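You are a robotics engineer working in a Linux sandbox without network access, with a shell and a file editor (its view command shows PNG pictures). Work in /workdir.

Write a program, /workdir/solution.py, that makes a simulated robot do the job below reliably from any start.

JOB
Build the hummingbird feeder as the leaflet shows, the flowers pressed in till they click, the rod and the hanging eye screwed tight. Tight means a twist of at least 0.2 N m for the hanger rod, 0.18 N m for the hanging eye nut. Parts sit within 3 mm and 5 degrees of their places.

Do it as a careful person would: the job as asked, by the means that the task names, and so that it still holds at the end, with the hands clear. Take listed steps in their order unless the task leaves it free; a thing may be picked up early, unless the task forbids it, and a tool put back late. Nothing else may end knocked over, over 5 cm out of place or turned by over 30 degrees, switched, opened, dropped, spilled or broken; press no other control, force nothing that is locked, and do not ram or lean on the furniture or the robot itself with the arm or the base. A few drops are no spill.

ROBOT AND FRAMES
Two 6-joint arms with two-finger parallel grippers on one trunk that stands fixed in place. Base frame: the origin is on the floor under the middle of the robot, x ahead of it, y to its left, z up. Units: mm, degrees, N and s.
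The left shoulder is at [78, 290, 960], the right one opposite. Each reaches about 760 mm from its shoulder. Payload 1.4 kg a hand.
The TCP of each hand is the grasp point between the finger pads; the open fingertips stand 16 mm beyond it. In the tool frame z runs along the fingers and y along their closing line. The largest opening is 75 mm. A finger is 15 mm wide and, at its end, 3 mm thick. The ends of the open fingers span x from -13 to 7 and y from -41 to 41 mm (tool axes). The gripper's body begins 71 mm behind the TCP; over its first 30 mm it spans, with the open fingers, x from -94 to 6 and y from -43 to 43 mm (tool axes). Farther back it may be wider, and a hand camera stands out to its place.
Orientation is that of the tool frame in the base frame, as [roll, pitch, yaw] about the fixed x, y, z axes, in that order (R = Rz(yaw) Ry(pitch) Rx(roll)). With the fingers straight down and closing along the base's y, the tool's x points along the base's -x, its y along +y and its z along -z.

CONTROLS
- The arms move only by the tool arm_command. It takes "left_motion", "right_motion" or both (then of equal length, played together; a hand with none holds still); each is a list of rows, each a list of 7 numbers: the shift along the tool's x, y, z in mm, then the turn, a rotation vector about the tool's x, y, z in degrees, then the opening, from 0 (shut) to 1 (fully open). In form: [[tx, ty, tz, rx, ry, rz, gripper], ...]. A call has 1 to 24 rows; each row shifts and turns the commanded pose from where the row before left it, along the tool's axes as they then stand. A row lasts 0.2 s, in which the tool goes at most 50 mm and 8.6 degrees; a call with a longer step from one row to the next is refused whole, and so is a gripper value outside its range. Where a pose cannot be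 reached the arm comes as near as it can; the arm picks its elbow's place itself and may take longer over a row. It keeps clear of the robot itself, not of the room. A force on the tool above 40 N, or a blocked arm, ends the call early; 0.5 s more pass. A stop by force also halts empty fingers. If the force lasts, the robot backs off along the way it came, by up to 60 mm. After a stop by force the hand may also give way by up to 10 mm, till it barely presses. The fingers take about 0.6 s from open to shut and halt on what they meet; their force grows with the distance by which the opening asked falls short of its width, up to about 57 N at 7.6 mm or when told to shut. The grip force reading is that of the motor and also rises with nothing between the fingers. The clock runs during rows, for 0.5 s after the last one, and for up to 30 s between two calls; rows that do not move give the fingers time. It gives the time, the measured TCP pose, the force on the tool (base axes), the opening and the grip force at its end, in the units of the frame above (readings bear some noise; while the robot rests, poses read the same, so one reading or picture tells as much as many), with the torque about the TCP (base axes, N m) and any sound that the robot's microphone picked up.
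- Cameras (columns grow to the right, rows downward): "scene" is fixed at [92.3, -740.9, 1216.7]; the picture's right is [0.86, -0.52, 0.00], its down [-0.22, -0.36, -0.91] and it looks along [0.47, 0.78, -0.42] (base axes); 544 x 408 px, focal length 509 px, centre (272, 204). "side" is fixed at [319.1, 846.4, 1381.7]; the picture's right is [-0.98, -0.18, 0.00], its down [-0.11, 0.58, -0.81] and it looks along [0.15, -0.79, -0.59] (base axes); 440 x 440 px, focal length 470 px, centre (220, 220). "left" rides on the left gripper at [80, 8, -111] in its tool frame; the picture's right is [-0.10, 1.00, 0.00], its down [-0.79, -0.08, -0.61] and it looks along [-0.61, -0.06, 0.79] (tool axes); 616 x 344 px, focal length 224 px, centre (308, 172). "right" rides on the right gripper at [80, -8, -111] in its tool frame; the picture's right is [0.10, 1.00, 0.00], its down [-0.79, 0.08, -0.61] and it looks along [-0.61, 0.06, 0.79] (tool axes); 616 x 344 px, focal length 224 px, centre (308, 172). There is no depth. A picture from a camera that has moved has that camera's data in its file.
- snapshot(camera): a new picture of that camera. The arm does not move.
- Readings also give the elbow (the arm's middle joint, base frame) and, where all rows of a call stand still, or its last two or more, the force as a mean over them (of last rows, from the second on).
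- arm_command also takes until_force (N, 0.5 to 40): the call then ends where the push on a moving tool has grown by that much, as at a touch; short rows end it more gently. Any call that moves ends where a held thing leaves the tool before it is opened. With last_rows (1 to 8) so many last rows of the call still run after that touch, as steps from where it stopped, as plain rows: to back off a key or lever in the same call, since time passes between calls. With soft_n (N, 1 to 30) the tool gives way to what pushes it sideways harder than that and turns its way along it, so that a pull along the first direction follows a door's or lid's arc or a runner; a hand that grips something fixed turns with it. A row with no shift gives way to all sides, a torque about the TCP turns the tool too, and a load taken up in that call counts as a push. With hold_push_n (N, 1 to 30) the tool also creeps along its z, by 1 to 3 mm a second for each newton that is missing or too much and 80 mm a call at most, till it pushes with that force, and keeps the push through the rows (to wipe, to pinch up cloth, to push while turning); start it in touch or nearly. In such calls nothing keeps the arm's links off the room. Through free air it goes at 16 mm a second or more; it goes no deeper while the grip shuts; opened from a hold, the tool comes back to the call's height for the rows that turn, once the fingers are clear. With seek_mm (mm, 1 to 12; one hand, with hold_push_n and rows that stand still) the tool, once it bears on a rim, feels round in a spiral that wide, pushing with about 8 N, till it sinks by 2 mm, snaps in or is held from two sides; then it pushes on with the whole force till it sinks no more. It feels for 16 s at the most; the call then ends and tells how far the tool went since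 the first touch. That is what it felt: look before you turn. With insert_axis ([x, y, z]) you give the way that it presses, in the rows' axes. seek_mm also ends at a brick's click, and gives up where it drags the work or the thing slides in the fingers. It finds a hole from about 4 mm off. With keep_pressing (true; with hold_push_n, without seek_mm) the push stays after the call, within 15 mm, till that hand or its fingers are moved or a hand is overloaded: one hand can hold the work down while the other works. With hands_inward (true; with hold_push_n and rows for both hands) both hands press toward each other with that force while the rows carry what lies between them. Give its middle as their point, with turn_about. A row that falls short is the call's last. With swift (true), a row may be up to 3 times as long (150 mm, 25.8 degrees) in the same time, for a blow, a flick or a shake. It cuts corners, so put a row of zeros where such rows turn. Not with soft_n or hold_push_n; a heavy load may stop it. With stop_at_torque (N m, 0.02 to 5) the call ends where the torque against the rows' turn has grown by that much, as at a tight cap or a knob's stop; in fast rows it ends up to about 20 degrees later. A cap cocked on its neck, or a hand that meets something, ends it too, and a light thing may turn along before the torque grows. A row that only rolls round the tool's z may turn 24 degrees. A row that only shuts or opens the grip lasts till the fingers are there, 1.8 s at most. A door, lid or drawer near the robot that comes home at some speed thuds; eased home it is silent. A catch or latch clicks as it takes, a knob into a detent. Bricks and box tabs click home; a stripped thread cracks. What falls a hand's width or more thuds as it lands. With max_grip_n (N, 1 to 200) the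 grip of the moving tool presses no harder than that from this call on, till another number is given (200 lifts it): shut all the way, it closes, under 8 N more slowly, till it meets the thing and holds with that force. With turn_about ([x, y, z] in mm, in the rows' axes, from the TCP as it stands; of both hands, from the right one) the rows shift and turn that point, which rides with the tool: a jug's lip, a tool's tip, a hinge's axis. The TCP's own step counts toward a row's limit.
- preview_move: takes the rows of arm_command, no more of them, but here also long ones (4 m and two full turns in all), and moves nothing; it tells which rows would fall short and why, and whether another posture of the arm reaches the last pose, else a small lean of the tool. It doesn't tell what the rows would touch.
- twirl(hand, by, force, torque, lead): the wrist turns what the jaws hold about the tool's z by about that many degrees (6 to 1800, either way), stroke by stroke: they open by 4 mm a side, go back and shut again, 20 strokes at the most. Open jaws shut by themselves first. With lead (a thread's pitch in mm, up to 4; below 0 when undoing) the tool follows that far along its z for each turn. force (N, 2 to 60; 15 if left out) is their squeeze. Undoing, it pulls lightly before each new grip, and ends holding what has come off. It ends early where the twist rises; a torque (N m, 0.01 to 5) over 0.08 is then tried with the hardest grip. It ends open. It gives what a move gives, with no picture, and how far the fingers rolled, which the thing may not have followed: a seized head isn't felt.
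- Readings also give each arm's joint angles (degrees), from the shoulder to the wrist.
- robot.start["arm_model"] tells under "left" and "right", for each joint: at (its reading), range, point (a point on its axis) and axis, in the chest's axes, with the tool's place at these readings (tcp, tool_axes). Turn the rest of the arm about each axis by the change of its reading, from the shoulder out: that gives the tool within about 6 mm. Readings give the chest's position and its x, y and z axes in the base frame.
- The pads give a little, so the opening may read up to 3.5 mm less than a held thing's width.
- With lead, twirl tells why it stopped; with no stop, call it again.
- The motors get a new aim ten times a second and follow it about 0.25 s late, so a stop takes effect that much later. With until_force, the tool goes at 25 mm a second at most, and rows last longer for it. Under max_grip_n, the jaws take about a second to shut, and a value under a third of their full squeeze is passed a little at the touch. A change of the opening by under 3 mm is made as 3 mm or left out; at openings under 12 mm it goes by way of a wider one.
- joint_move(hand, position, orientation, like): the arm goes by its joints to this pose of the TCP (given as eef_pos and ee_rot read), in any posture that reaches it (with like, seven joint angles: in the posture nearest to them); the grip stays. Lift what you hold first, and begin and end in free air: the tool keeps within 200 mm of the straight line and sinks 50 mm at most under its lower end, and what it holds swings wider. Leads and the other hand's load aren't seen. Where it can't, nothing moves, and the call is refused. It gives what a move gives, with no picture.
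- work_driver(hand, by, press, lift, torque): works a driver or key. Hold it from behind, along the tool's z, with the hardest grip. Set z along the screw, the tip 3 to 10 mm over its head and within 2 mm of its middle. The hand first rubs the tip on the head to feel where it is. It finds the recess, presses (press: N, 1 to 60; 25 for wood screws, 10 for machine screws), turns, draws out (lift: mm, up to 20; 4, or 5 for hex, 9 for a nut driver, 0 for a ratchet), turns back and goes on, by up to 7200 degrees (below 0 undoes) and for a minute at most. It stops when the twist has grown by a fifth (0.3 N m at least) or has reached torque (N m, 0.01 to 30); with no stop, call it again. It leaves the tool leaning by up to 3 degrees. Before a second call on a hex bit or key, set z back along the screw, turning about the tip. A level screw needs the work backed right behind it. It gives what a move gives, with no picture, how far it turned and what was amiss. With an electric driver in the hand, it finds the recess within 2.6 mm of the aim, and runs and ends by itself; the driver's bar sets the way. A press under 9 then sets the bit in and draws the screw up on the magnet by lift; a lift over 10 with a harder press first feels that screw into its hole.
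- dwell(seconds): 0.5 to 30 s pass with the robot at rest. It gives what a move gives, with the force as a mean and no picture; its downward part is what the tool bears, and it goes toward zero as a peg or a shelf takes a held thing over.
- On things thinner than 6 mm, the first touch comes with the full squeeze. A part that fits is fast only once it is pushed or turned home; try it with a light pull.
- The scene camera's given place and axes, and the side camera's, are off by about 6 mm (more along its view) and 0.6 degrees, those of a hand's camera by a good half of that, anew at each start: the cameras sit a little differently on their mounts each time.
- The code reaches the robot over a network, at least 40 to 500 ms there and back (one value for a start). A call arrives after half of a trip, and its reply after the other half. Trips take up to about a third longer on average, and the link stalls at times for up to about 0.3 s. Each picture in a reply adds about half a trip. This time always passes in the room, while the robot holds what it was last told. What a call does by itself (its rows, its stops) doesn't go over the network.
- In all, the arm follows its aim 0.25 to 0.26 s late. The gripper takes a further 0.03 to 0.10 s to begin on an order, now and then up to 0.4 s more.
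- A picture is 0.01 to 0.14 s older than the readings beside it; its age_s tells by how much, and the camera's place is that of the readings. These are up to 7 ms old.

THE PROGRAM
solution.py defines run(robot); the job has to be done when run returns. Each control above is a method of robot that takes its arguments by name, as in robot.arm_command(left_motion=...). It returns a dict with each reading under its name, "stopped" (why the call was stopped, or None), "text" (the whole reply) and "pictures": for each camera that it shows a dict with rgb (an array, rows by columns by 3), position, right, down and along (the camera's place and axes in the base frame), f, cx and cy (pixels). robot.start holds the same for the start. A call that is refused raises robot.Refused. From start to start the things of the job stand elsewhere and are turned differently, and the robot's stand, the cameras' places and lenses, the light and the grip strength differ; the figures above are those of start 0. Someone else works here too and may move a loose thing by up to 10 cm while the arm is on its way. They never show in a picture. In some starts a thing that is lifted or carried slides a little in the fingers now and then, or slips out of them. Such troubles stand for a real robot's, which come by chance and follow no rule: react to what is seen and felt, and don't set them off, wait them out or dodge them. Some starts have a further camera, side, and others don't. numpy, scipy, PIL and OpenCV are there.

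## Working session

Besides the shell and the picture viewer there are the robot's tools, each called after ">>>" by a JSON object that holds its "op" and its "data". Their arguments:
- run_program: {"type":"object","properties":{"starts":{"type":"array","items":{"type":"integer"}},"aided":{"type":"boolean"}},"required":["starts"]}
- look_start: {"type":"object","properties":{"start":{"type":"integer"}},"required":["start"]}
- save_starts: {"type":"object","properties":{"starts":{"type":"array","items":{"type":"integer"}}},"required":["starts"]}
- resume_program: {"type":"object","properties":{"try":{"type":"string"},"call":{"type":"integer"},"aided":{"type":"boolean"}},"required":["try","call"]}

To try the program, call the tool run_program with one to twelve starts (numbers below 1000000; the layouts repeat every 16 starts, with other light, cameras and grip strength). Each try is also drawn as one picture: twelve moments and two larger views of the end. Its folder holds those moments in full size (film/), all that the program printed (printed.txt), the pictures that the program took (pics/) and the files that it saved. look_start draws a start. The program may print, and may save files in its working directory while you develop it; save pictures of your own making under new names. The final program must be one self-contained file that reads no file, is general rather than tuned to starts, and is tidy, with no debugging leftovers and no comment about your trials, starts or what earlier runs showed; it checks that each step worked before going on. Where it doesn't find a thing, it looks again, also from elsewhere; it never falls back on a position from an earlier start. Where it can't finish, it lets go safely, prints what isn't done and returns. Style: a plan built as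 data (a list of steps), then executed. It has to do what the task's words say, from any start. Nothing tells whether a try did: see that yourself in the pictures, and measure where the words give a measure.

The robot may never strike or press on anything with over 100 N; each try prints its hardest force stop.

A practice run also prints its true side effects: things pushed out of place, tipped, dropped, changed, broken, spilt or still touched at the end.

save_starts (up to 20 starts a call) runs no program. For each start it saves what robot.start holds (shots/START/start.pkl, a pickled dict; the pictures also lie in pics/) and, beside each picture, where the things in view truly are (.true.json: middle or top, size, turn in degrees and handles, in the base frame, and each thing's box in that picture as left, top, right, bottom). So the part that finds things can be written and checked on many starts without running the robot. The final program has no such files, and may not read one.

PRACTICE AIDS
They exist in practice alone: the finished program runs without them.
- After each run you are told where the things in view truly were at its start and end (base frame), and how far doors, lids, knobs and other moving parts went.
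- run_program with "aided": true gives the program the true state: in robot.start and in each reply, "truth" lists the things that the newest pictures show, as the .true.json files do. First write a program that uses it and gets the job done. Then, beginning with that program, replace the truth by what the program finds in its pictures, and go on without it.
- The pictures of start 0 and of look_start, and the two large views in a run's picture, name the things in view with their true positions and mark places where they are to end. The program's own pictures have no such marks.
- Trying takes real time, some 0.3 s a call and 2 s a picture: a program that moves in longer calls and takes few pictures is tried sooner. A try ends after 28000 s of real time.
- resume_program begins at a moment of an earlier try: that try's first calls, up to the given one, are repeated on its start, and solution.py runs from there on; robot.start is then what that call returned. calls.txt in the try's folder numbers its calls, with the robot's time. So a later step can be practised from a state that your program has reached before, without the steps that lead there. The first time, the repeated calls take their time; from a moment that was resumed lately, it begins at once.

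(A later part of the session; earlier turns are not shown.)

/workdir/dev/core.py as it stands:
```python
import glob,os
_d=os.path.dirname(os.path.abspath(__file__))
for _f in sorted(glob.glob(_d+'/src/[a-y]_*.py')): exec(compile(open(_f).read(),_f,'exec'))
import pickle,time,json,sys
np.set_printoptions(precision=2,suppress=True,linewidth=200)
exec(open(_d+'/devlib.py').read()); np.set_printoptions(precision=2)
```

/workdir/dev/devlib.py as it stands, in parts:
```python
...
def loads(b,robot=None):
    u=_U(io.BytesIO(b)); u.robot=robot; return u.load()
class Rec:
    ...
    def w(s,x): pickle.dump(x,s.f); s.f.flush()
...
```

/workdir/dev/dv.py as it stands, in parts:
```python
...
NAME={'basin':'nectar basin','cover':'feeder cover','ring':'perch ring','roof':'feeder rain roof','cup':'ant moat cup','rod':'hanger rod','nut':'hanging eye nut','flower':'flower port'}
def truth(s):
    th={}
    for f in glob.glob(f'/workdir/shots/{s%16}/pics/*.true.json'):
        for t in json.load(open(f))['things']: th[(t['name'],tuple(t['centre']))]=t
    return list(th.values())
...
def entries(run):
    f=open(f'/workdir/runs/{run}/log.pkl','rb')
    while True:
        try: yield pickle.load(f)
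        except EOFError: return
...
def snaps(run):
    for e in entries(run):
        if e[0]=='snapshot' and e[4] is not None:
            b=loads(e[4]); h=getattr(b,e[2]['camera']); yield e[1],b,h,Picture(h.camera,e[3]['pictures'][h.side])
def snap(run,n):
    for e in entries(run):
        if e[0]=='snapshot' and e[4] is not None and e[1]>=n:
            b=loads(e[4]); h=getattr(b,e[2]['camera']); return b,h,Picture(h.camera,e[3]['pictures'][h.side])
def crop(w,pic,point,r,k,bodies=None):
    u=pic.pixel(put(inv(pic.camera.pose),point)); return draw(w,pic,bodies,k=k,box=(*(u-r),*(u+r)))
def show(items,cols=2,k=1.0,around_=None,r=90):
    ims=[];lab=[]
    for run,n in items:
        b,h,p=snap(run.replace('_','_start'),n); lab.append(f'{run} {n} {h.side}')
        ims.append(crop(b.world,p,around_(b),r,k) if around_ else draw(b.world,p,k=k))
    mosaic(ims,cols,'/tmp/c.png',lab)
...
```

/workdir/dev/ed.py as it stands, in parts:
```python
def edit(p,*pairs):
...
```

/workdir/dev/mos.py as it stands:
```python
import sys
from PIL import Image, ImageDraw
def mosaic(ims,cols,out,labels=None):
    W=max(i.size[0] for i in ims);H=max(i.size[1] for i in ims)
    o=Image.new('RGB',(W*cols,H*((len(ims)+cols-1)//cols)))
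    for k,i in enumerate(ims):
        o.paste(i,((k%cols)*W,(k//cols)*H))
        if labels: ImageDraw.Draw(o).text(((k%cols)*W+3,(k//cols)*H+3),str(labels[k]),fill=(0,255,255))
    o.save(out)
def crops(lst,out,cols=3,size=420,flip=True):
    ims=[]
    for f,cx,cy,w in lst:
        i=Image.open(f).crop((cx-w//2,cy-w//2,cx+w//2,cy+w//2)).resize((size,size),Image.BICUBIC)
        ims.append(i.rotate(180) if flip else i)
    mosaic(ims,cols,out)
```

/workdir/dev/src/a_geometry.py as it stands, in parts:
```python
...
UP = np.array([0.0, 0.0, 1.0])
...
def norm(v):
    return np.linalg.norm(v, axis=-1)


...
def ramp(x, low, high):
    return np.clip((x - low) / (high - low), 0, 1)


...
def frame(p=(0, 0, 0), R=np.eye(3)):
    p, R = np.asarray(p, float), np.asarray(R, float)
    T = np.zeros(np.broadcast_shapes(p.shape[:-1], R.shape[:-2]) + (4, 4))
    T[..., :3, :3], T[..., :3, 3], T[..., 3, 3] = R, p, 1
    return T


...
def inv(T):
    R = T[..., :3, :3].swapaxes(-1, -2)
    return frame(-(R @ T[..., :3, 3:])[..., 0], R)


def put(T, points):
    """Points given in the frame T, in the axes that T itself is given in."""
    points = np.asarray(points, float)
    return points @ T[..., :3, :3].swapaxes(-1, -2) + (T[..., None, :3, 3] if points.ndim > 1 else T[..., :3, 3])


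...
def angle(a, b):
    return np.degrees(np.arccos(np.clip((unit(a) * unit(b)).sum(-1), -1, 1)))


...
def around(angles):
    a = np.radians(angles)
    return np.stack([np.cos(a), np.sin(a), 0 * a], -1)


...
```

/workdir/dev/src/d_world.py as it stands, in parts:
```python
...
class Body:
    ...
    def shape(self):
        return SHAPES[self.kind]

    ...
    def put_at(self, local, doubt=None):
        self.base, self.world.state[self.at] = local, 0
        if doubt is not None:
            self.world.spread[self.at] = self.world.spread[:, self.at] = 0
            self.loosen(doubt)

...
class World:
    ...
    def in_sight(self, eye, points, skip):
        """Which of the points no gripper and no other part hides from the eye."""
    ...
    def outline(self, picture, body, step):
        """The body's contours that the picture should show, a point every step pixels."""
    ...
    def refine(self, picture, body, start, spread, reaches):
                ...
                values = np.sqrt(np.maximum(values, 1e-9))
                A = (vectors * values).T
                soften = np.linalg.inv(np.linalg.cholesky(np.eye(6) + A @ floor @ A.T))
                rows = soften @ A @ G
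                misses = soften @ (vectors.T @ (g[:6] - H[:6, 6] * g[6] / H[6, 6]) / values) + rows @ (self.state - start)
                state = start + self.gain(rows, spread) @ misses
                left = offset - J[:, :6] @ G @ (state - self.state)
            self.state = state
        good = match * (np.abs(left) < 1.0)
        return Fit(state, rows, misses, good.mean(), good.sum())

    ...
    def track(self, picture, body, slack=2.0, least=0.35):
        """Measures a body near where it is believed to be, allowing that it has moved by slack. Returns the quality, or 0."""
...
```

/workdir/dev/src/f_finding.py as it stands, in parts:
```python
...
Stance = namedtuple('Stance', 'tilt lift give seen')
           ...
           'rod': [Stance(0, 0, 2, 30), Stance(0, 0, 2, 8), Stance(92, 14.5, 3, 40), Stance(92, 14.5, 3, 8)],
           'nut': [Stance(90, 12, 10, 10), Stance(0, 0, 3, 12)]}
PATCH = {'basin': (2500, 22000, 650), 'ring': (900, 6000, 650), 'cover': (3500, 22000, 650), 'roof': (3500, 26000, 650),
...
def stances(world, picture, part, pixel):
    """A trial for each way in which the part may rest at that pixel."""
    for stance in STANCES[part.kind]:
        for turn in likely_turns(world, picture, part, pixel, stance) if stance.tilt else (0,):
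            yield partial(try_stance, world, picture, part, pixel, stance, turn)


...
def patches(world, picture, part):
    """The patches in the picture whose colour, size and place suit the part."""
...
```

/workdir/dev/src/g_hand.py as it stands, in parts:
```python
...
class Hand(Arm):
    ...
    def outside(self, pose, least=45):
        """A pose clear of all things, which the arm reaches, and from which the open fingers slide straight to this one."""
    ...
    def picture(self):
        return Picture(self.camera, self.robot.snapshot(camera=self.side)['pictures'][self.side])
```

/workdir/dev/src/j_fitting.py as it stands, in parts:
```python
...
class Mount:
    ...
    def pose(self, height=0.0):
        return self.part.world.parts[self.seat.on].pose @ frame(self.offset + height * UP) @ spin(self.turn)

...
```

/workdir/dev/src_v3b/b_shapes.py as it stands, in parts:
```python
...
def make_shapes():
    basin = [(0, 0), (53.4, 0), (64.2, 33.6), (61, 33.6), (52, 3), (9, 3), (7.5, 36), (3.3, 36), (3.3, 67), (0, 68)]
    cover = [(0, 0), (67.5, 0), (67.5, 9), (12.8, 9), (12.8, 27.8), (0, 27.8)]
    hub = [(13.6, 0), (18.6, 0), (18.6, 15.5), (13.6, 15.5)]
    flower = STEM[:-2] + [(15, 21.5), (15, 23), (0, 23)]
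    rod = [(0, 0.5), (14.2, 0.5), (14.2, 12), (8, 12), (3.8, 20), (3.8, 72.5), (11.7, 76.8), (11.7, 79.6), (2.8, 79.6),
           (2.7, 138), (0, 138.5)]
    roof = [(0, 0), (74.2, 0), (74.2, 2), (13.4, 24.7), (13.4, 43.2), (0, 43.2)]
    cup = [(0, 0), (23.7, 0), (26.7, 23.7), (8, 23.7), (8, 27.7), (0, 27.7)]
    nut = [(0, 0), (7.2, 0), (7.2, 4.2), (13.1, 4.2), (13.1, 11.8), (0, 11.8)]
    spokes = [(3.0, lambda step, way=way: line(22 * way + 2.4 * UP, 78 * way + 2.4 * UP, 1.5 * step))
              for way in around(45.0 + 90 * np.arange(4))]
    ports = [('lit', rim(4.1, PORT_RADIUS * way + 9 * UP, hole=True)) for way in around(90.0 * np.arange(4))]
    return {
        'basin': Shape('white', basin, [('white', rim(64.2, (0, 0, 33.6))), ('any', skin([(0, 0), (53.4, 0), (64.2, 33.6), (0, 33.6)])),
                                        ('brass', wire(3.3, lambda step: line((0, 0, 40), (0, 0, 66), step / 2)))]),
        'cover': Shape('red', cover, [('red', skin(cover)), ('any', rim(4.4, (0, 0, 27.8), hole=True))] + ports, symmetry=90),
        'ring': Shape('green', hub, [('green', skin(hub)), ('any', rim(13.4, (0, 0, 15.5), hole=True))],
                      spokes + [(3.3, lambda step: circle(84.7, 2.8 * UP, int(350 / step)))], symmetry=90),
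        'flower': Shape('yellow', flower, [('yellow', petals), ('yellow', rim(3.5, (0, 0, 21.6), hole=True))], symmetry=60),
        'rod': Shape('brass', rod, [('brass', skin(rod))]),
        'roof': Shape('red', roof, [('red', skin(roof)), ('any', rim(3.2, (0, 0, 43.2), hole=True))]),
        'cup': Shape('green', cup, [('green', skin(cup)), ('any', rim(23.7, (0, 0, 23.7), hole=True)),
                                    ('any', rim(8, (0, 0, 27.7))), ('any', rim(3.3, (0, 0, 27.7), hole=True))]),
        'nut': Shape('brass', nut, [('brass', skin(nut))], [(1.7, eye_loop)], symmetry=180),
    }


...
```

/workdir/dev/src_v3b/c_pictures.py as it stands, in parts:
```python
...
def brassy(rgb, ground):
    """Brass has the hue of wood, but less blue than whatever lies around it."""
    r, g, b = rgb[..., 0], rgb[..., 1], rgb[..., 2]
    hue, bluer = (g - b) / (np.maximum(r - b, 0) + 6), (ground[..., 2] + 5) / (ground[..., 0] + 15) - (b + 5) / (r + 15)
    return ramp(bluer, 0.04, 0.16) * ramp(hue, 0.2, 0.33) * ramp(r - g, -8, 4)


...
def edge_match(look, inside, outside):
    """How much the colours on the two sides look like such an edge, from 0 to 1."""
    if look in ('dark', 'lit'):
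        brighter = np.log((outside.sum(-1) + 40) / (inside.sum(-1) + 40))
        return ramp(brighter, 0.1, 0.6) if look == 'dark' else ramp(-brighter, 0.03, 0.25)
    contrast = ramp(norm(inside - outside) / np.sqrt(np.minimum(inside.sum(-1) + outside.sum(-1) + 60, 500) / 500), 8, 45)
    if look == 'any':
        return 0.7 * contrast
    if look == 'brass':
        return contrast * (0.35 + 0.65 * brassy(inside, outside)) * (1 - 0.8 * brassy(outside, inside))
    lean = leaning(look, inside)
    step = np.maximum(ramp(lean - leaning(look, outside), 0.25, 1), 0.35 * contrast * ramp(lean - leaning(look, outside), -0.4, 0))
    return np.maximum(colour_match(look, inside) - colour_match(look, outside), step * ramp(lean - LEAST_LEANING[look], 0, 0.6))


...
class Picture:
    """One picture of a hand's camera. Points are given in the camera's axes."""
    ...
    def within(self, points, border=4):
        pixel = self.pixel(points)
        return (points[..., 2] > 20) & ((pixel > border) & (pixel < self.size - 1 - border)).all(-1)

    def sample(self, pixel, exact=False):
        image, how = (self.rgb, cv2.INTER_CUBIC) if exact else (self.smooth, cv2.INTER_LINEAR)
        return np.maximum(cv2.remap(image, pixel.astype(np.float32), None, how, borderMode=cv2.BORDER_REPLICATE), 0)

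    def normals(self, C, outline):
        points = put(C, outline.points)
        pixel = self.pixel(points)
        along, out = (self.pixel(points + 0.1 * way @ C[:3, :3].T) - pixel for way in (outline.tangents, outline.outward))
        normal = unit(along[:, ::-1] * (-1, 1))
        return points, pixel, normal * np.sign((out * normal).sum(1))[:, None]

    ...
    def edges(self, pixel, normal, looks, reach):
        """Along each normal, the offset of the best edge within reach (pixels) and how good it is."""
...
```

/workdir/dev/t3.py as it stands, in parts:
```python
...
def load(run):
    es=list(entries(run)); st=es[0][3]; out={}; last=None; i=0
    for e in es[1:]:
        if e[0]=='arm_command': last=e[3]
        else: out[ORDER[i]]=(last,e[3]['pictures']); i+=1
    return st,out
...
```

View /tmp/c.png

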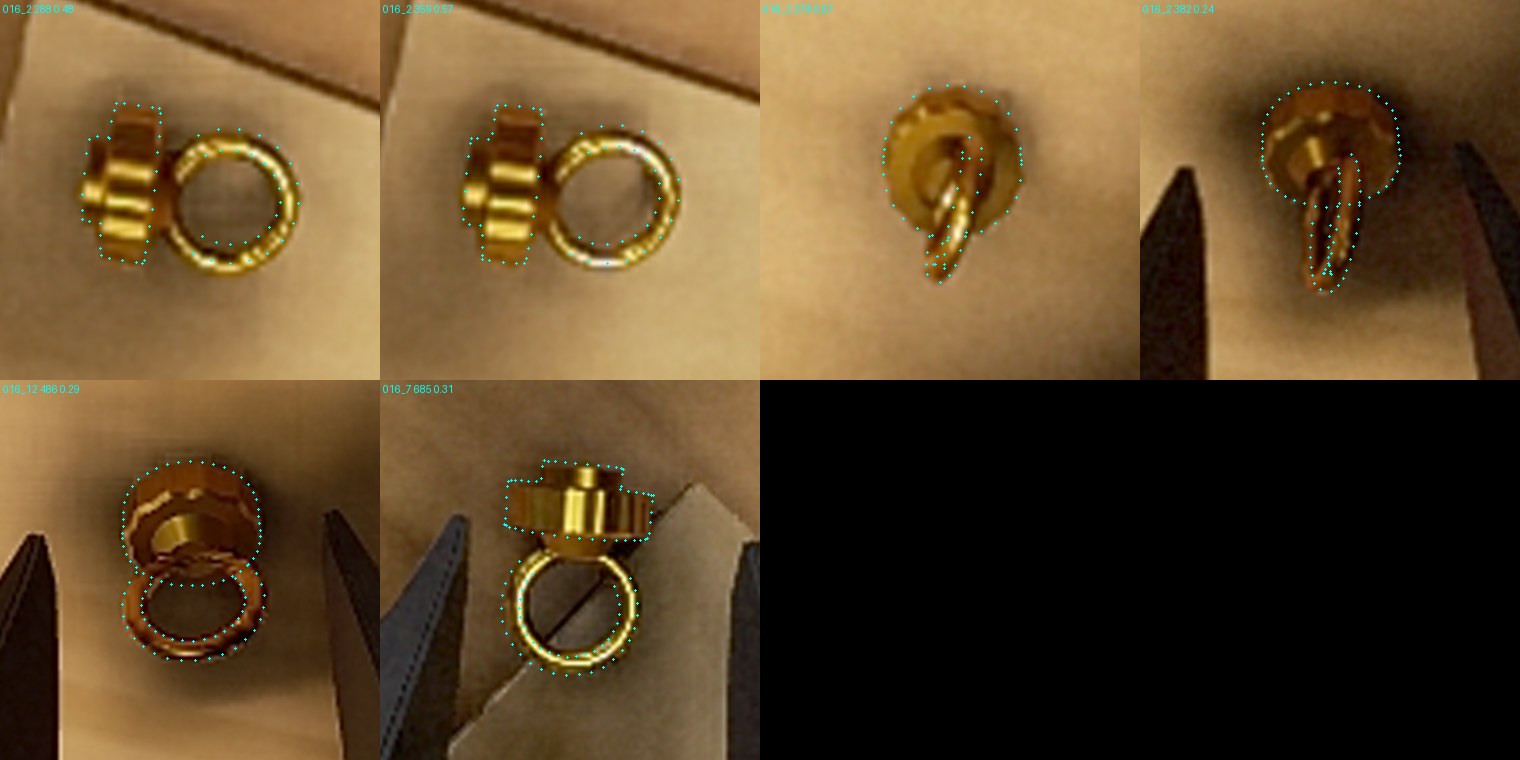

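```bash
cd /workdir/dev; cat > /tmp/a.py <<'E'
from dv import *
np.set_printoptions(linewidth=220,precision=2,suppress=True)
ims=[];lab=[]
for run,n in [('016_2',359),('016_2',378),('016_2',382),('016_12',486),('016_7',685)]:
    b,h,p=snap(run.replace('_','_start'),n); w=b.world; part=b.parts['nut']
    q=w.track(p,part,3.0,0.0)
    o,_=w.outline(p,part,2.5); C=inv(p.camera.pose)@part.pose
    P,pixel,normal=p.normals(C,o); off,match=p.edges(pixel,normal,o.looks,2)
    print(run,n,len(off),'match',match.mean().round(2),'good',(np.abs(off)<1).mean().round(2),'mean off',off.mean().round(2))
    u=p.pixel(put(C,part.shape.middle)); r=int(28*p.f/C[2,3]); x,y=u.astype(int)
    a=p.rgb[max(y-r,0):y+r,x-r:x+r]; sat=(a[...,0]+0*a[...,1]-a[...,2])/(a[...,0]+a[...,2]+12)
    ims.append(Image.fromarray(np.clip(a*1.3,0,255).astype(np.uint8)).resize((300,300),0)); lab.append(f'{run} {n}')
    ims.append(Image.fromarray(np.clip(sat*255,0,255).astype(np.uint8)).convert('RGB').resize((300,300),0)); lab.append('sat')
    for i in range(0,len(off),len(off)//5):
        s=p.sample(pixel[i][None,None]+np.array([-3,-1.5,0,1.5,3.])[None,:,None]*normal[i][None,None],True)[0]
        print('    ',s.astype(int).tolist(),off[i].round(1),match[i].round(2))
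mosaic(ims,4,'/tmp/c.png',lab)
E
rm -f /tmp/c.png; python3 - < /tmp/a.py
```

```text
016_2 359 79 match 0.73 good 0.77 mean off -0.21
     [[69, 36, 0], [72, 39, 3], [75, 43, 9], [95, 63, 30], [97, 66, 31]] 0.0 1.0
     [[109, 60, 0], [107, 61, 3], [93, 54, 11], [95, 65, 30], [97, 66, 34]] -0.4 0.57
     [[101, 52, 16], [101, 57, 18], [82, 44, 10], [89, 61, 30], [85, 61, 29]] -0.0 0.63
     [[100, 64, 30], [114, 91, 54], [188, 164, 129], [100, 66, 32], [136, 99, 60]] -1.4 1.0
     [[69, 37, 6], [122, 94, 15], [216, 185, 86], [109, 73, 9], [132, 96, 54]] -1.2 0.9
     [[64, 38, 10], [96, 73, 25], [231, 203, 147], [134, 96, 46], [144, 105, 58]] -1.2 1.0
016_2 378 72 match 0.75 good 0.86 mean off -0.03
     [[56, 28, 0], [53, 21, 0], [93, 60, 24], [107, 74, 34], [115, 77, 37]] -0.4 1.0
     [[142, 91, 10], [123, 75, 10], [119, 77, 24], [145, 104, 54], [148, 105, 57]] 0.1 1.0
     [[93, 56, 8], [89, 52, 5], [95, 60, 16], [123, 87, 45], [126, 88, 40]] 0.2 1.0
     [[135, 81, 7], [161, 112, 39], [86, 47, 4], [138, 99, 55], [138, 95, 49]] 0.6 1.0
     [[104, 55, 11], [90, 35, 0], [104, 48, 0], [122, 67, 8], [137, 82, 9]] 0.8 0.35
     [[82, 36, 3], [85, 37, 1], [135, 83, 7], [189, 142, 60], [79, 41, 0]] 0.5 0.77
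016_2 382 101 match 0.39 good 0.6 mean off -0.32
     [[35, 8, 0], [34, 10, 2], [14, 1, 0], [11, 1, 0], [18, 6, 3]] -0.8 0.35
     [[100, 60, 16], [56, 23, 0], [40, 14, 0], [44, 23, 6], [43, 25, 6]] 1.1 0.21
     [[51, 24, 6], [44, 18, 1], [30, 10, 1], [17, 5, 2], [16, 7, 2]] -0.3 0.35
     [[30, 5, 0], [25, 5, 0], [45, 24, 8], [47, 28, 10], [43, 25, 9]] -0.8 0.35
     [[82, 34, 0], [73, 38, 5], [51, 24, 3], [26, 3, 0], [26, 5, 0]] -0.0 0.35
     [[32, 7, 0], [13, 0, 0], [63, 33, 7], [87, 47, 8], [86, 48, 4]] -0.2 0.35
016_12 486 112 match 0.36 good 0.8 mean off -0.12
     [[40, 8, 0], [39, 9, 1], [34, 12, 3], [20, 6, 0], [23, 9, 3]] 0.2 0.28
     [[131, 82, 37], [53, 15, 0], [55, 28, 8], [43, 23, 4], [50, 29, 8]] -0.9 0.35
     [[56, 27, 10], [28, 6, 0], [35, 17, 5], [34, 18, 5], [36, 20, 6]] -0.5 0.08
     [[137, 95, 45], [57, 14, 2], [58, 24, 14], [43, 21, 6], [35, 18, 4]] -1.2 0.47
     [[65, 25, 4], [30, 9, 1], [10, 0, 0], [36, 19, 6], [41, 23, 8]] 0.4 0.35
     [[105, 43, 1], [103, 48, 10], [63, 23, 4], [39, 18, 3], [36, 21, 5]] -0.1 0.35
016_7 685 122 match 0.58 good 0.58 mean off -0.46
     [[32, 8, 1], [52, 30, 11], [72, 50, 27], [76, 53, 27], [77, 54, 30]] -0.7 0.66
     [[71, 32, 0], [61, 29, 1], [60, 38, 13], [62, 41, 15], [57, 34, 10]] -1.6 0.38
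     [[40, 11, 3], [74, 43, 17], [13, 0, 0], [10, 0, 0], [26, 16, 7]] -0.8 0.35
     [[114, 100, 57], [149, 134, 60], [103, 79, 8], [41, 27, 3], [55, 43, 28]] 2.1 1.0
     [[109, 90, 17], [179, 161, 79], [61, 43, 3], [48, 33, 12], [52, 39, 19]] -1.3 0.54
     [[42, 23, 0], [223, 209, 119], [52, 37, 0], [44, 32, 8], [55, 40, 19]] -2.0 1.0
```

View /tmp/c.png

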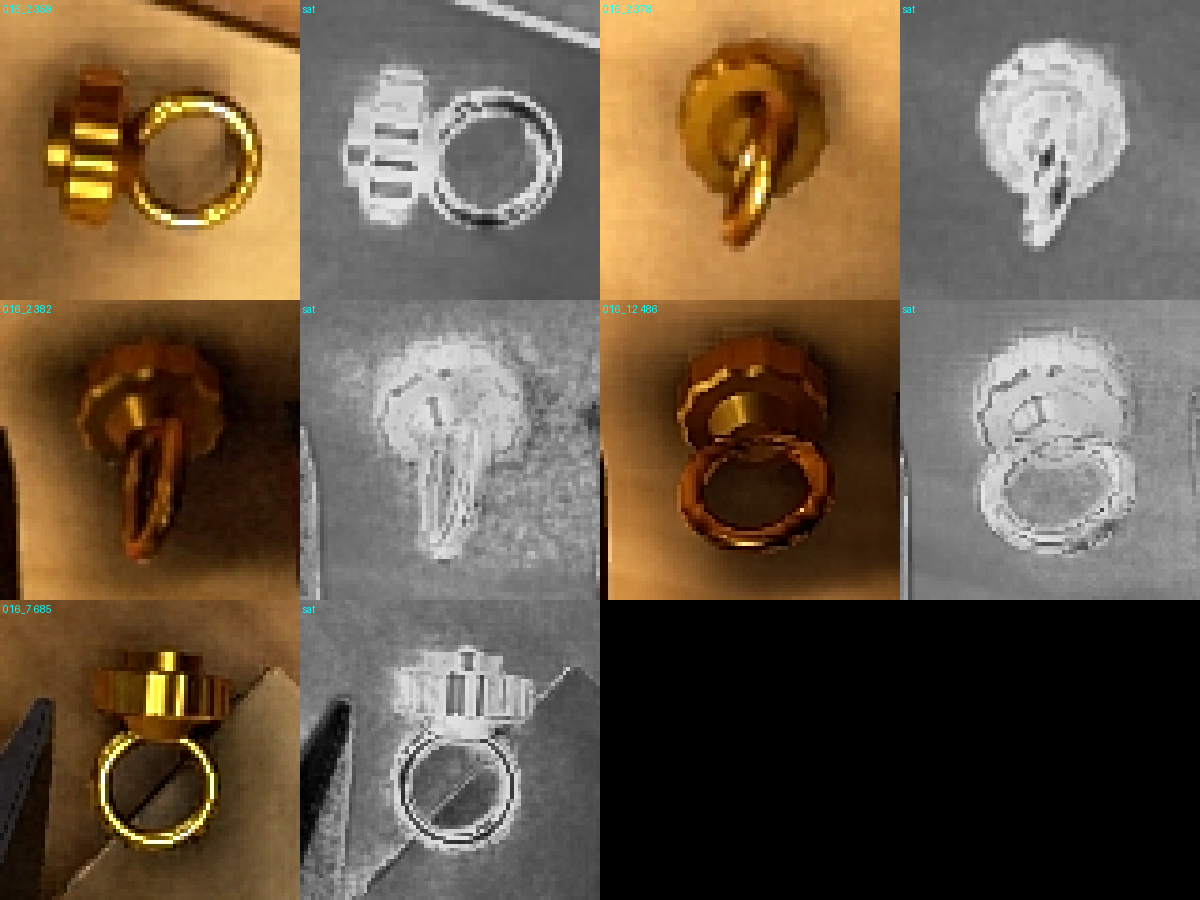

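```bash
cd /workdir/dev; du -sh ../runs/016_start1 ../runs/015_start1; df -h /workdir /tmp | tail -2; cat core.py; cat > /tmp/a.py <<'E'
from dv import *
import pickle,os
os.makedirs('/workdir/dev/cache',exist_ok=True)
out=[]
for s in (1,2,3,4,5,6,7,9,11,12,15):
    run=f'016_start{s}'; T=None; cnt=0
    nut=[t for t in truth(s) if t['name']==NAME['nut']][0]
    for e in entries(run):
        if e[0]=='start': continue
        tr=e[3].get('truth')
        if e[0]!='snapshot' or e[4] is None: continue
        mine=[t for t in tr or [] if t['name']==NAME['nut']]
        if not mine: continue
        b=loads(e[4]); part=b.parts['nut']
        if part.parent is not None: continue
        h=getattr(b,e[2]['camera']); p=Picture(h.camera,e[3]['pictures'][h.side]); c=np.array(mine[0]['centre'],float)
        v=put(inv(h.camera.pose),c)
        if p.within(v,10) and norm(v)<430 and b.world.in_sight(h.camera.place,c+14*around([0,120,240]),part).all():
            out.append((s,e[1],e[4],h.side,e[3]['pictures'][h.side],c,mine[0]['tilt'],norm(v))); cnt+=1
    print(s,cnt,[ (o[1],int(o[-1])) for o in out if o[0]==s][:14])
pickle.dump(out,open('cache/nut.pkl','wb'))
E
time python3 - < /tmp/a.py
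```

```text
241M	../runs/016_start1
221M	../runs/015_start1
/dev/vda        252G   13G   69G  15% /
/dev/vda        252G   13G   69G  15% /
import glob,os
_d=os.path.dirname(os.path.abspath(__file__))
for _f in sorted(glob.glob(_d+'/src/[a-y]_*.py')): exec(compile(open(_f).read(),_f,'exec'))
import pickle,time,json,sys
np.set_printoptions(precision=2,suppress=True,linewidth=200)
exec(open(_d+'/devlib.py').read()); np.set_printoptions(precision=2)
1 13 [(8, 353), (66, 403), (96, 326), (99, 275), (101, 244), (105, 246), (272, 400), (274, 328), (307, 244), (309, 189), (323, 231), (327, 261), (330, 181)]
2 24 [(6, 391), (43, 308), (45, 292), (51, 289), (255, 355), (288, 242), (292, 267), (302, 392), (326, 404), (346, 392), (348, 243), (357, 266), (359, 237), (362, 177)]
3 111 [(6, 396), (55, 257), (118, 394), (121, 394), (124, 394), (127, 394), (130, 394), (133, 394), (136, 394), (139, 394), (143, 394), (148, 394), (151, 394), (154, 394)]
4 22 [(8, 357), (53, 370), (245, 288), (248, 268), (250, 234), (512, 257), (522, 356), (526, 409), (530, 370), (552, 255), (554, 357), (558, 408), (562, 371), (586, 253)]
5 39 [(8, 363), (46, 301), (75, 283), (77, 254), (82, 252), (106, 345), (112, 366), (114, 362), (125, 383), (130, 310), (132, 415), (134, 295), (136, 332), (146, 272)]
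6 47 [(8, 339), (10, 319), (23, 266), (26, 265), (29, 263), (32, 264), (35, 265), (38, 266), (41, 265), (44, 258), (51, 274), (57, 180), (59, 159), (65, 160)]
7 59 [(6, 406), (120, 426), (123, 426), (126, 426), (129, 426), (132, 426), (136, 426), (141, 427), (173, 427), (176, 428), (179, 428), (182, 428), (185, 428), (188, 428)]
9 16 [(8, 394), (50, 318), (99, 331), (107, 268), (284, 320), (287, 386), (289, 361), (311, 324), (314, 388), (316, 363), (340, 325), (343, 390), (345, 367), (369, 328)]
11 10 [(6, 385), (121, 402), (123, 374), (314, 284), (660, 308), (668, 290), (696, 237), (698, 197), (700, 167), (713, 226)]
12 60 [(10, 259), (24, 292), (27, 292), (30, 292), (33, 292), (36, 292), (43, 293), (49, 226), (51, 205), (55, 208), (73, 427), (103, 314), (104, 346), (106, 299)]
15 14 [(6, 423), (284, 171), (309, 404), (311, 281), (317, 424), (321, 417), (332, 383), (337, 261), (339, 241), (345, 250), (366, 218), (368, 192), (393, 218), (395, 194)]
real	0m18.363s
user	0m6.043s
sys	0m12.324s
```

```bash
cd /workdir/dev; cat > nt.py <<'E'
from dv import *
import core
D=pickle.load(open('/workdir/dev/cache/nut.pkl','rb'))
V=[];last={}
for o in D:
    b=loads(o[2]); h=getattr(b,o[3]); key=(o[0],o[3]); c=h.camera.place
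    if any(norm(c-x)<25 and norm(y-o[5])<5 for x,y in last.get(key,[])) or o[-1]>345: continue
    last.setdefault(key,[]).append((c,o[5])); V.append(o)
def evaluate(V,verbose=False):
    R=[]
    for s,n,pre,side,data,c,tilt,d in V:
        b=loads(pre); w=b.world; h=getattr(b,side); p=Picture(h.camera,data); part=b.parts['nut']; part.known=part.sure=False
        true,ghost,wrong,has=0,0,0,0
        for pixel,point in patches(w,p,part):
            near=norm((point-c)[:2])<30; has|=near
            for t in stances(w,p,part,pixel):
                st=(part.base,w.state.copy(),w.spread.copy()); q=t(); m=put(part.pose,part.shape.middle)
                if near and (tilt>45)==(t.args[-2].tilt>45) and norm((m-c)[:2])<16: true=max(true,q)
                elif near: wrong=max(wrong,q)
                else: ghost=max(ghost,q)
                part.base,w.state,w.spread=st
        R.append((s,n,d,tilt,has,true,wrong,ghost))
    return np.array(R)
def report(R):
    for lo,hi in ((0,215),(215,275),(275,345)):
        k=(R[:,2]>lo)&(R[:,2]<=hi); X=R[k]; H=X[X[:,4]>0]
        print(lo,hi,len(X),'patch',X[:,4].mean().round(2),'true q',np.percentile(H[:,5],[5,15,30,50,80]).round(2),'wrong',np.percentile(H[:,6],[50,90,100]).round(2),'ghost',np.percentile(X[:,7],[50,90,100]).round(2))
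E
cat > /tmp/a.py <<'E'
from nt import *
print(len(V)); R=evaluate(V); report(R); pickle.dump(R,open('/tmp/R0.pkl','wb'))
print(R[(R[:,5]<0.5)&(R[:,2]<275)].round(2))
E
time python3 - < /tmp/a.py
```

```text
88
0 215 22 patch 0.73 true q [0.   0.08 0.39 0.49 0.62] wrong [0.33 0.55 0.58] ghost [0.   0.33 0.35]
215 275 31 patch 0.87 true q [0.   0.   0.35 0.48 0.64] wrong [0.32 0.57 0.71] ghost [0.14 0.29 0.59]
275 345 35 patch 0.8 true q [0.   0.   0.29 0.44 0.67] wrong [0.38 0.63 0.72] ghost [0.   0.39 0.66]
[[  1.   101.   244.78  90.     1.     0.     0.58   0.11]
 [  1.   307.   244.36  90.     0.     0.     0.     0.59]
 [  1.   309.   189.31  90.     1.     0.     0.53   0.  ]
 [  1.   323.   231.56   0.     0.     0.     0.     0.37]
 [  1.   327.   261.22   0.     1.     0.42   0.29   0.13]
 [  1.   330.   181.69   0.     1.     0.     0.35   0.29]
 [  2.   288.   242.98  90.     1.     0.48   0.26   0.25]
 [  2.   362.   177.83  90.     0.     0.     0.     0.33]
 [  2.   364.   154.09  90.     0.     0.     0.     0.  ]
 [  2.   380.   181.23   0.     1.     0.42   0.28   0.21]
 [  2.   382.   154.71   0.     0.     0.     0.     0.  ]
 [  3.    55.   257.53  90.     1.     0.48   0.     0.21]
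 [  4.   248.   268.61  90.     0.     0.     0.     0.  ]
 [  4.   250.   234.58  90.     0.     0.     0.     0.19]
 [  4.   512.   257.04  90.     1.     0.42   0.37   0.  ]
 [  4.   628.   267.39  90.     1.     0.12   0.24   0.19]
 [  5.   146.   272.2   90.     1.     0.     0.54   0.  ]
 [  6.    23.   266.21  90.     1.     0.     0.43   0.  ]
 [  6.    59.   159.47  90.     1.     0.37   0.24   0.  ]
 [  7.   622.   264.15  90.     1.     0.     0.56   0.  ]
 [  7.   683.   198.89  90.     1.     0.     0.44   0.  ]
 [  7.   685.   171.82  90.     0.     0.     0.     0.35]
 [ 11.   700.   167.98  90.     1.     0.49   0.58   0.  ]
 [ 11.   713.   226.59   0.     1.     0.     0.65   0.  ]
 [ 12.   444.   178.66  90.     1.     0.48   0.32   0.  ]
 [ 12.   458.   243.12  90.     1.     0.42   0.26   0.  ]
 [ 12.   466.   179.52  90.     1.     0.44   0.41   0.  ]
 [ 12.   486.   147.79   0.     0.     0.     0.     0.  ]
 [ 15.   284.   171.29 112.     0.     0.     0.     0.34]
 [ 15.   337.   261.08 112.     1.     0.3    0.19   0.2 ]
 [ 15.   339.   241.28 112.     1.     0.25   0.24   0.14]
 [ 15.   366.   218.05 112.     1.     0.36   0.28   0.27]
 [ 15.   368.   192.94 112.     1.     0.3    0.1    0.26]]
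real	0m36.740s
user	1m6.012s
sys	0m0.666s
```

```bash
cd /workdir/dev; cat >> nt.py <<'E'
def tiles(V,px=150,cols=10):
    ims=[];lab=[];Q=[]
    for s,n,pre,side,data,c,tilt,d in V:
        b=loads(pre); w=b.world; h=getattr(b,side); p=Picture(h.camera,data); part=b.parts['nut']; part.known=part.sure=False
        best=(0,None); ghost=0
        for pixel,point in patches(w,p,part):
            near=norm((point-c)[:2])<40
            for t in stances(w,p,part,pixel):
                st=(part.base,w.state.copy(),w.spread.copy()); q=t()
                if near and q>best[0]: best=(q,(part.base,w.state.copy()))
                if not near: ghost=max(ghost,q)
                part.base,w.state,w.spread=st
        P=c
        if best[1]: part.base,w.state=best[1]; P=put(part.pose,part.shape.middle)
        else: part.put_at(frame((0,0,5000)))
        r=(28 if best[1] else 40)*p.f/put(inv(p.camera.pose),P)[2]
        ims.append(crop(w,p,P,r,px/2/r,[part]).resize((px,px))); lab.append(f'{s} {n} {d:.0f} q{best[0]:.2f} g{ghost:.2f}'); Q.append((best[0],ghost))
    mosaic(ims,cols,'/tmp/c.png',lab); Q=np.array(Q)
    print('none',(Q[:,0]==0).sum(),'of',len(Q),'true',np.percentile(Q[Q[:,0]>0,0],[5,15,30,50,80]).round(2),'ghost',np.percentile(Q[:,1],[50,80,95,100]).round(2))
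E
cat > /tmp/a.py <<'E'
from nt import *
tiles([v for v in V if v[-1]<275],170,9)
E
rm /tmp/c.png; time python3 - < /tmp/a.py
```

```text
none 9 of 53 true [0.3  0.37 0.44 0.52 0.66] ghost [0.   0.24 0.33 0.59]
real	0m27.232s
user	0m45.410s
sys	0m1.014s
```

View /tmp/c.png

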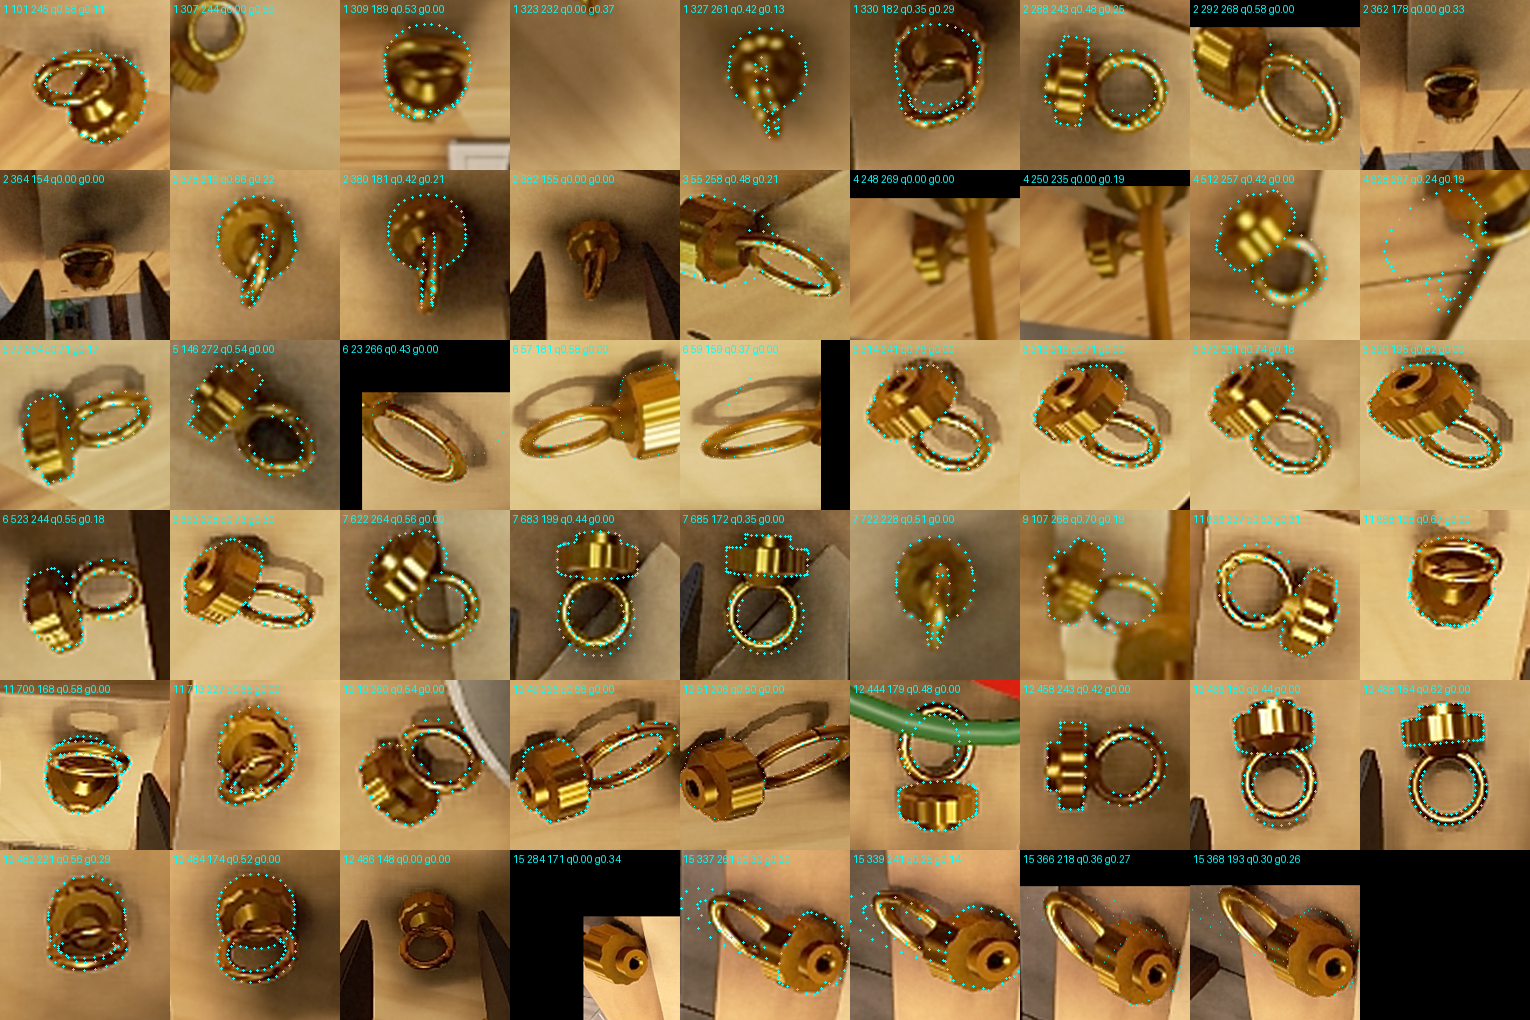

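```bash
cd /workdir/dev; cp -r src src_v3c; cat ed.py; python3 - <<'E'
from ed import edit
edit('c_pictures.py',
("""        return contrast * (0.35 + 0.65 * brassy(inside, outside)) * (1 - 0.8 * brassy(outside, inside))
""","""        shines = ramp(outside[..., 0], 75, 50) * ramp(inside[..., 0] - outside[..., 0], 6, 20) * ramp(inside[..., 1] - inside[..., 2], 6, 14)
        return np.sqrt(contrast) * (0.35 + 0.65 * np.maximum(brassy(inside, outside), shines)) * (1 - 0.8 * brassy(outside, inside))
"""))
edit('d_world.py',("good = match * (np.abs(left) < 1.0)","good = match * (np.abs(left) < np.where(outline.looks == 'brass', np.clip(0.9 * picture.f / P[:, 2], 1, 1.8), 1))"))
edit('b_shapes.py',("[(1.7, eye_loop)]","[(1.4, eye_loop)]"))
edit('f_finding.py',("'nut': [Stance(90, 12, 10, 10), Stance(0, 0, 3, 12)]}","'nut': [Stance(90, 12, 8, 10), Stance(0, 0, 3, 12), Stance(112, 13, 8, 10)]}"))
E
cat > /tmp/a.py <<'E'
from nt import *
tiles([v for v in V if v[-1]<275],170,9)
tiles([v for v in V if v[-1]>275],170,9) if 0 else 0
print([t for t in truth(15) if 'nut' in t['name']][:1])
E
rm /tmp/c.png; time python3 - < /tmp/a.py
```

```text
def edit(p,*pairs):
    p='/workdir/dev/'+(p if '/' in p else 'src/'+p); s=open(p).read()
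    for x in pairs:
        if len(x)==2:
            assert x[0] in s,x[0]; s=s.replace(*x)
        else:
            i=s.index(x[0]); j=s.index(x[1],i) if x[1] else len(s); s=s[:i]+x[2]+s[j:]
    open(p,'w').write(s)
none 9 of 53 true [0.46 0.56 0.59 0.63 0.75] ghost [0.   0.29 0.41 0.63]
[{'name': 'hanging eye nut', 'centre': [354.0, -94.0, 743.0], 'size': [28.0, 24.0, 39.0], 'yaw': -70.0, 'tilt': 112, 'foot_top_z': [725.0, 762.0]}]
real	0m41.851s
user	1m13.464s
sys	0m1.219s
```

View /tmp/c.png

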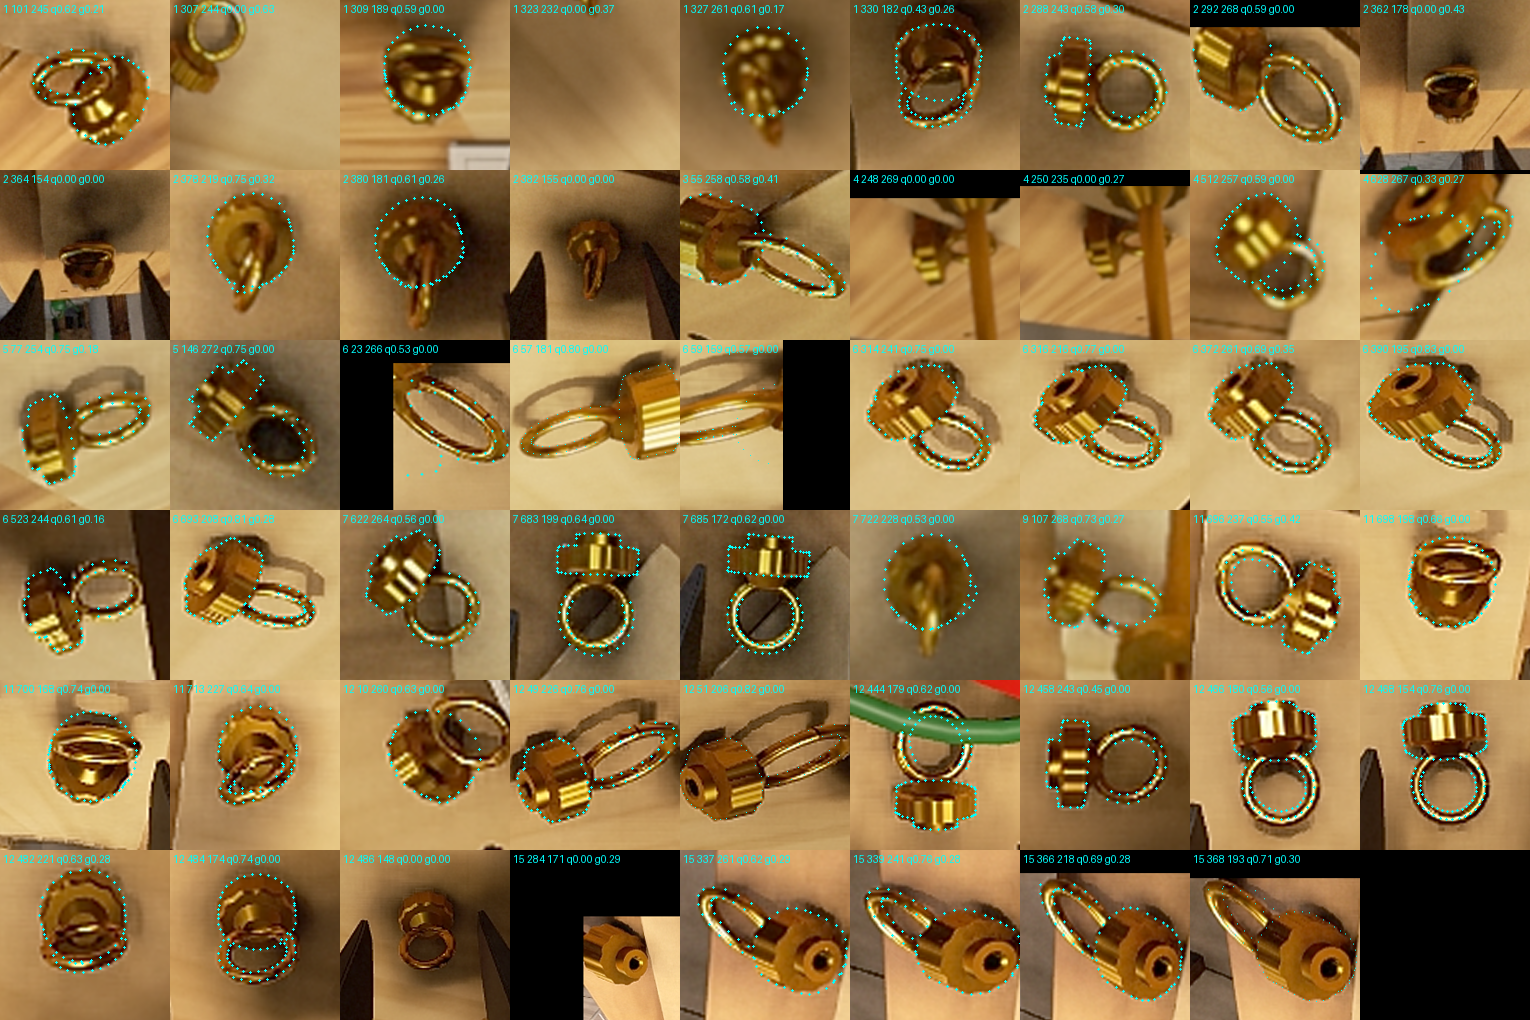

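```bash
cd /workdir/dev; cat > /tmp/a.py <<'E'
from nt import *
for s,n,pre,side,data,c,tilt,d in V:
    if (s,n) not in [(1,327),(2,378),(7,722),(4,512),(12,10),(11,698),(1,309),(12,482),(1,101)]: continue
    b=loads(pre); w=b.world; h=getattr(b,side); p=Picture(h.camera,data); part=b.parts['nut']; part.known=part.sure=False
    print(s,n,c,tilt,'view',angle(h.camera.place-c,UP).round())
    for pixel,point in patches(w,p,part):
        if norm((point-c)[:2])>40: continue
        for t in stances(w,p,part,pixel):
            st=(part.base,w.state.copy(),w.spread.copy()); q=t(); o,share=w.outline(p,part,2.5)
            print('    ',t.args[-2].tilt,t.args[-1],round(q,2),'tilt',angle(part.pose[:3,2],UP).round(),'n',len(o.points),round(share,2),put(part.pose,part.shape.middle).round())
            part.base,w.state,w.spread=st
E
time python3 - < /tmp/a.py
```

```text
1 101 [ 533. -198.  756.] 90 view 58.0
     90 255.0 0.62 tilt 97.0 n 65 1.0 [ 525. -227.  753.]
     90 30.0 0.61 tilt 93.0 n 47 0.69 [ 539. -236.  756.]
     0 0 0.11 tilt 11.0 n 64 1.0 [ 537. -232.  761.]
     112 300.0 0.43 tilt 106.0 n 72 1.0 [ 528. -232.  751.]
     112 45.0 0.0 tilt 114.0 n 35 0.51 [ 544. -237.  748.]
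1 309 [ 533. -199.  756.] 90 view 70.0
     90 75.0 0.59 tilt 85.0 n 62 0.64 [ 535. -228.  757.]
     90 255.0 0.53 tilt 91.0 n 88 1.0 [ 522. -225.  757.]
     0 0 0.35 tilt 4.0 n 99 1.0 [ 521. -224.  768.]
     112 75.0 0.0 tilt 104.0 n 48 0.51 [ 541. -230.  753.]
     112 30.0 0.41 tilt 113.0 n 55 0.6 [ 543. -235.  750.]
1 327 [381.   6. 763.] 0 view 34.0
     90 165.0 0.31 tilt 96.0 n 69 1.0 [379.   1. 754.]
     90 120.0 0.32 tilt 99.0 n 69 0.97 [386.  -6. 753.]
     0 0 0.58 tilt 3.0 n 65 1.0 [378.  -7. 762.]
     112 150.0 0.61 tilt 123.0 n 47 0.69 [384.  -2. 746.]
     112 105.0 0.47 tilt 126.0 n 45 0.66 [386.  -4. 745.]
2 378 [409. 466. 763.] 0 view 24.0
     90 75.0 0.42 tilt 95.0 n 81 1.0 [424. 463. 753.]
     90 135.0 0.33 tilt 84.0 n 81 1.0 [421. 471. 754.]
     0 0 0.62 tilt 2.0 n 72 1.0 [418. 465. 761.]
     112 90.0 0.5 tilt 119.0 n 67 0.86 [426. 465. 748.]
     112 135.0 0.75 tilt 129.0 n 55 0.71 [424. 470. 744.]
4 512 [ 536. -270.  747.] 90 view 27.0
     90 120.0 0.51 tilt 93.0 n 75 1.0 [ 540. -262.  754.]
     90 315.0 0.35 tilt 83.0 n 71 1.0 [ 536. -263.  754.]
     0 0 0.34 tilt 3.0 n 67 1.0 [ 541. -256.  759.]
     112 135.0 0.59 tilt 110.0 n 73 0.97 [ 540. -260.  749.]
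     112 90.0 0.4 tilt 116.0 n 61 0.85 [ 546. -256.  749.]
7 722 [473. 108. 763.] 0 view 26.0
     90 120.0 0.28 tilt 101.0 n 76 1.0 [475. 103. 750.]
     90 30.0 0.37 tilt 94.0 n 78 1.0 [472.  91. 754.]
     0 0 0.49 tilt 2.0 n 71 1.0 [469.  98. 761.]
     112 90.0 0.53 tilt 129.0 n 54 0.71 [476.  98. 745.]
     112 45.0 0.4 tilt 117.0 n 69 0.91 [474.  92. 749.]
11 698 [ 396. -261.  756.] 90 view 68.0
     90 345.0 0.61 tilt 90.0 n 88 1.0 [ 390. -274.  755.]
     90 165.0 0.66 tilt 88.0 n 60 0.62 [ 393. -261.  758.]
     0 0 0.33 tilt 5.0 n 93 1.0 [ 391. -266.  761.]
     112 180.0 0.0 tilt 114.0 n 45 0.51 [ 393. -244.  748.]
     112 330.0 0.53 tilt 107.0 n 83 1.0 [ 391. -253.  746.]
12 10 [483.  85. 756.] 90 view 38.0
     90 195.0 0.6 tilt 97.0 n 64 0.96 [484.  81. 752.]
     90 15.0 0.38 tilt 86.0 n 67 0.94 [481.  80. 757.]
     0 0 0.47 tilt 3.0 n 58 0.87 [482.  90. 760.]
     112 195.0 0.48 tilt 110.0 n 68 0.94 [485.  80. 751.]
     112 30.0 0.63 tilt 115.0 n 44 0.65 [491.  63. 747.]
12 482 [440. 512. 763.] 0 view 25.0
     90 105.0 0.28 tilt 95.0 n 78 1.0 [448. 515. 748.]
     90 165.0 0.31 tilt 102.0 n 81 1.0 [441. 520. 750.]
     0 0 0.62 tilt 0.0 n 72 1.0 [440. 512. 762.]
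     112 120.0 0.63 tilt 121.0 n 62 0.75 [447. 517. 747.]
     112 165.0 0.43 tilt 127.0 n 69 0.88 [443. 521. 743.]
real	0m5.999s
user	0m9.103s
sys	0m0.816s
```

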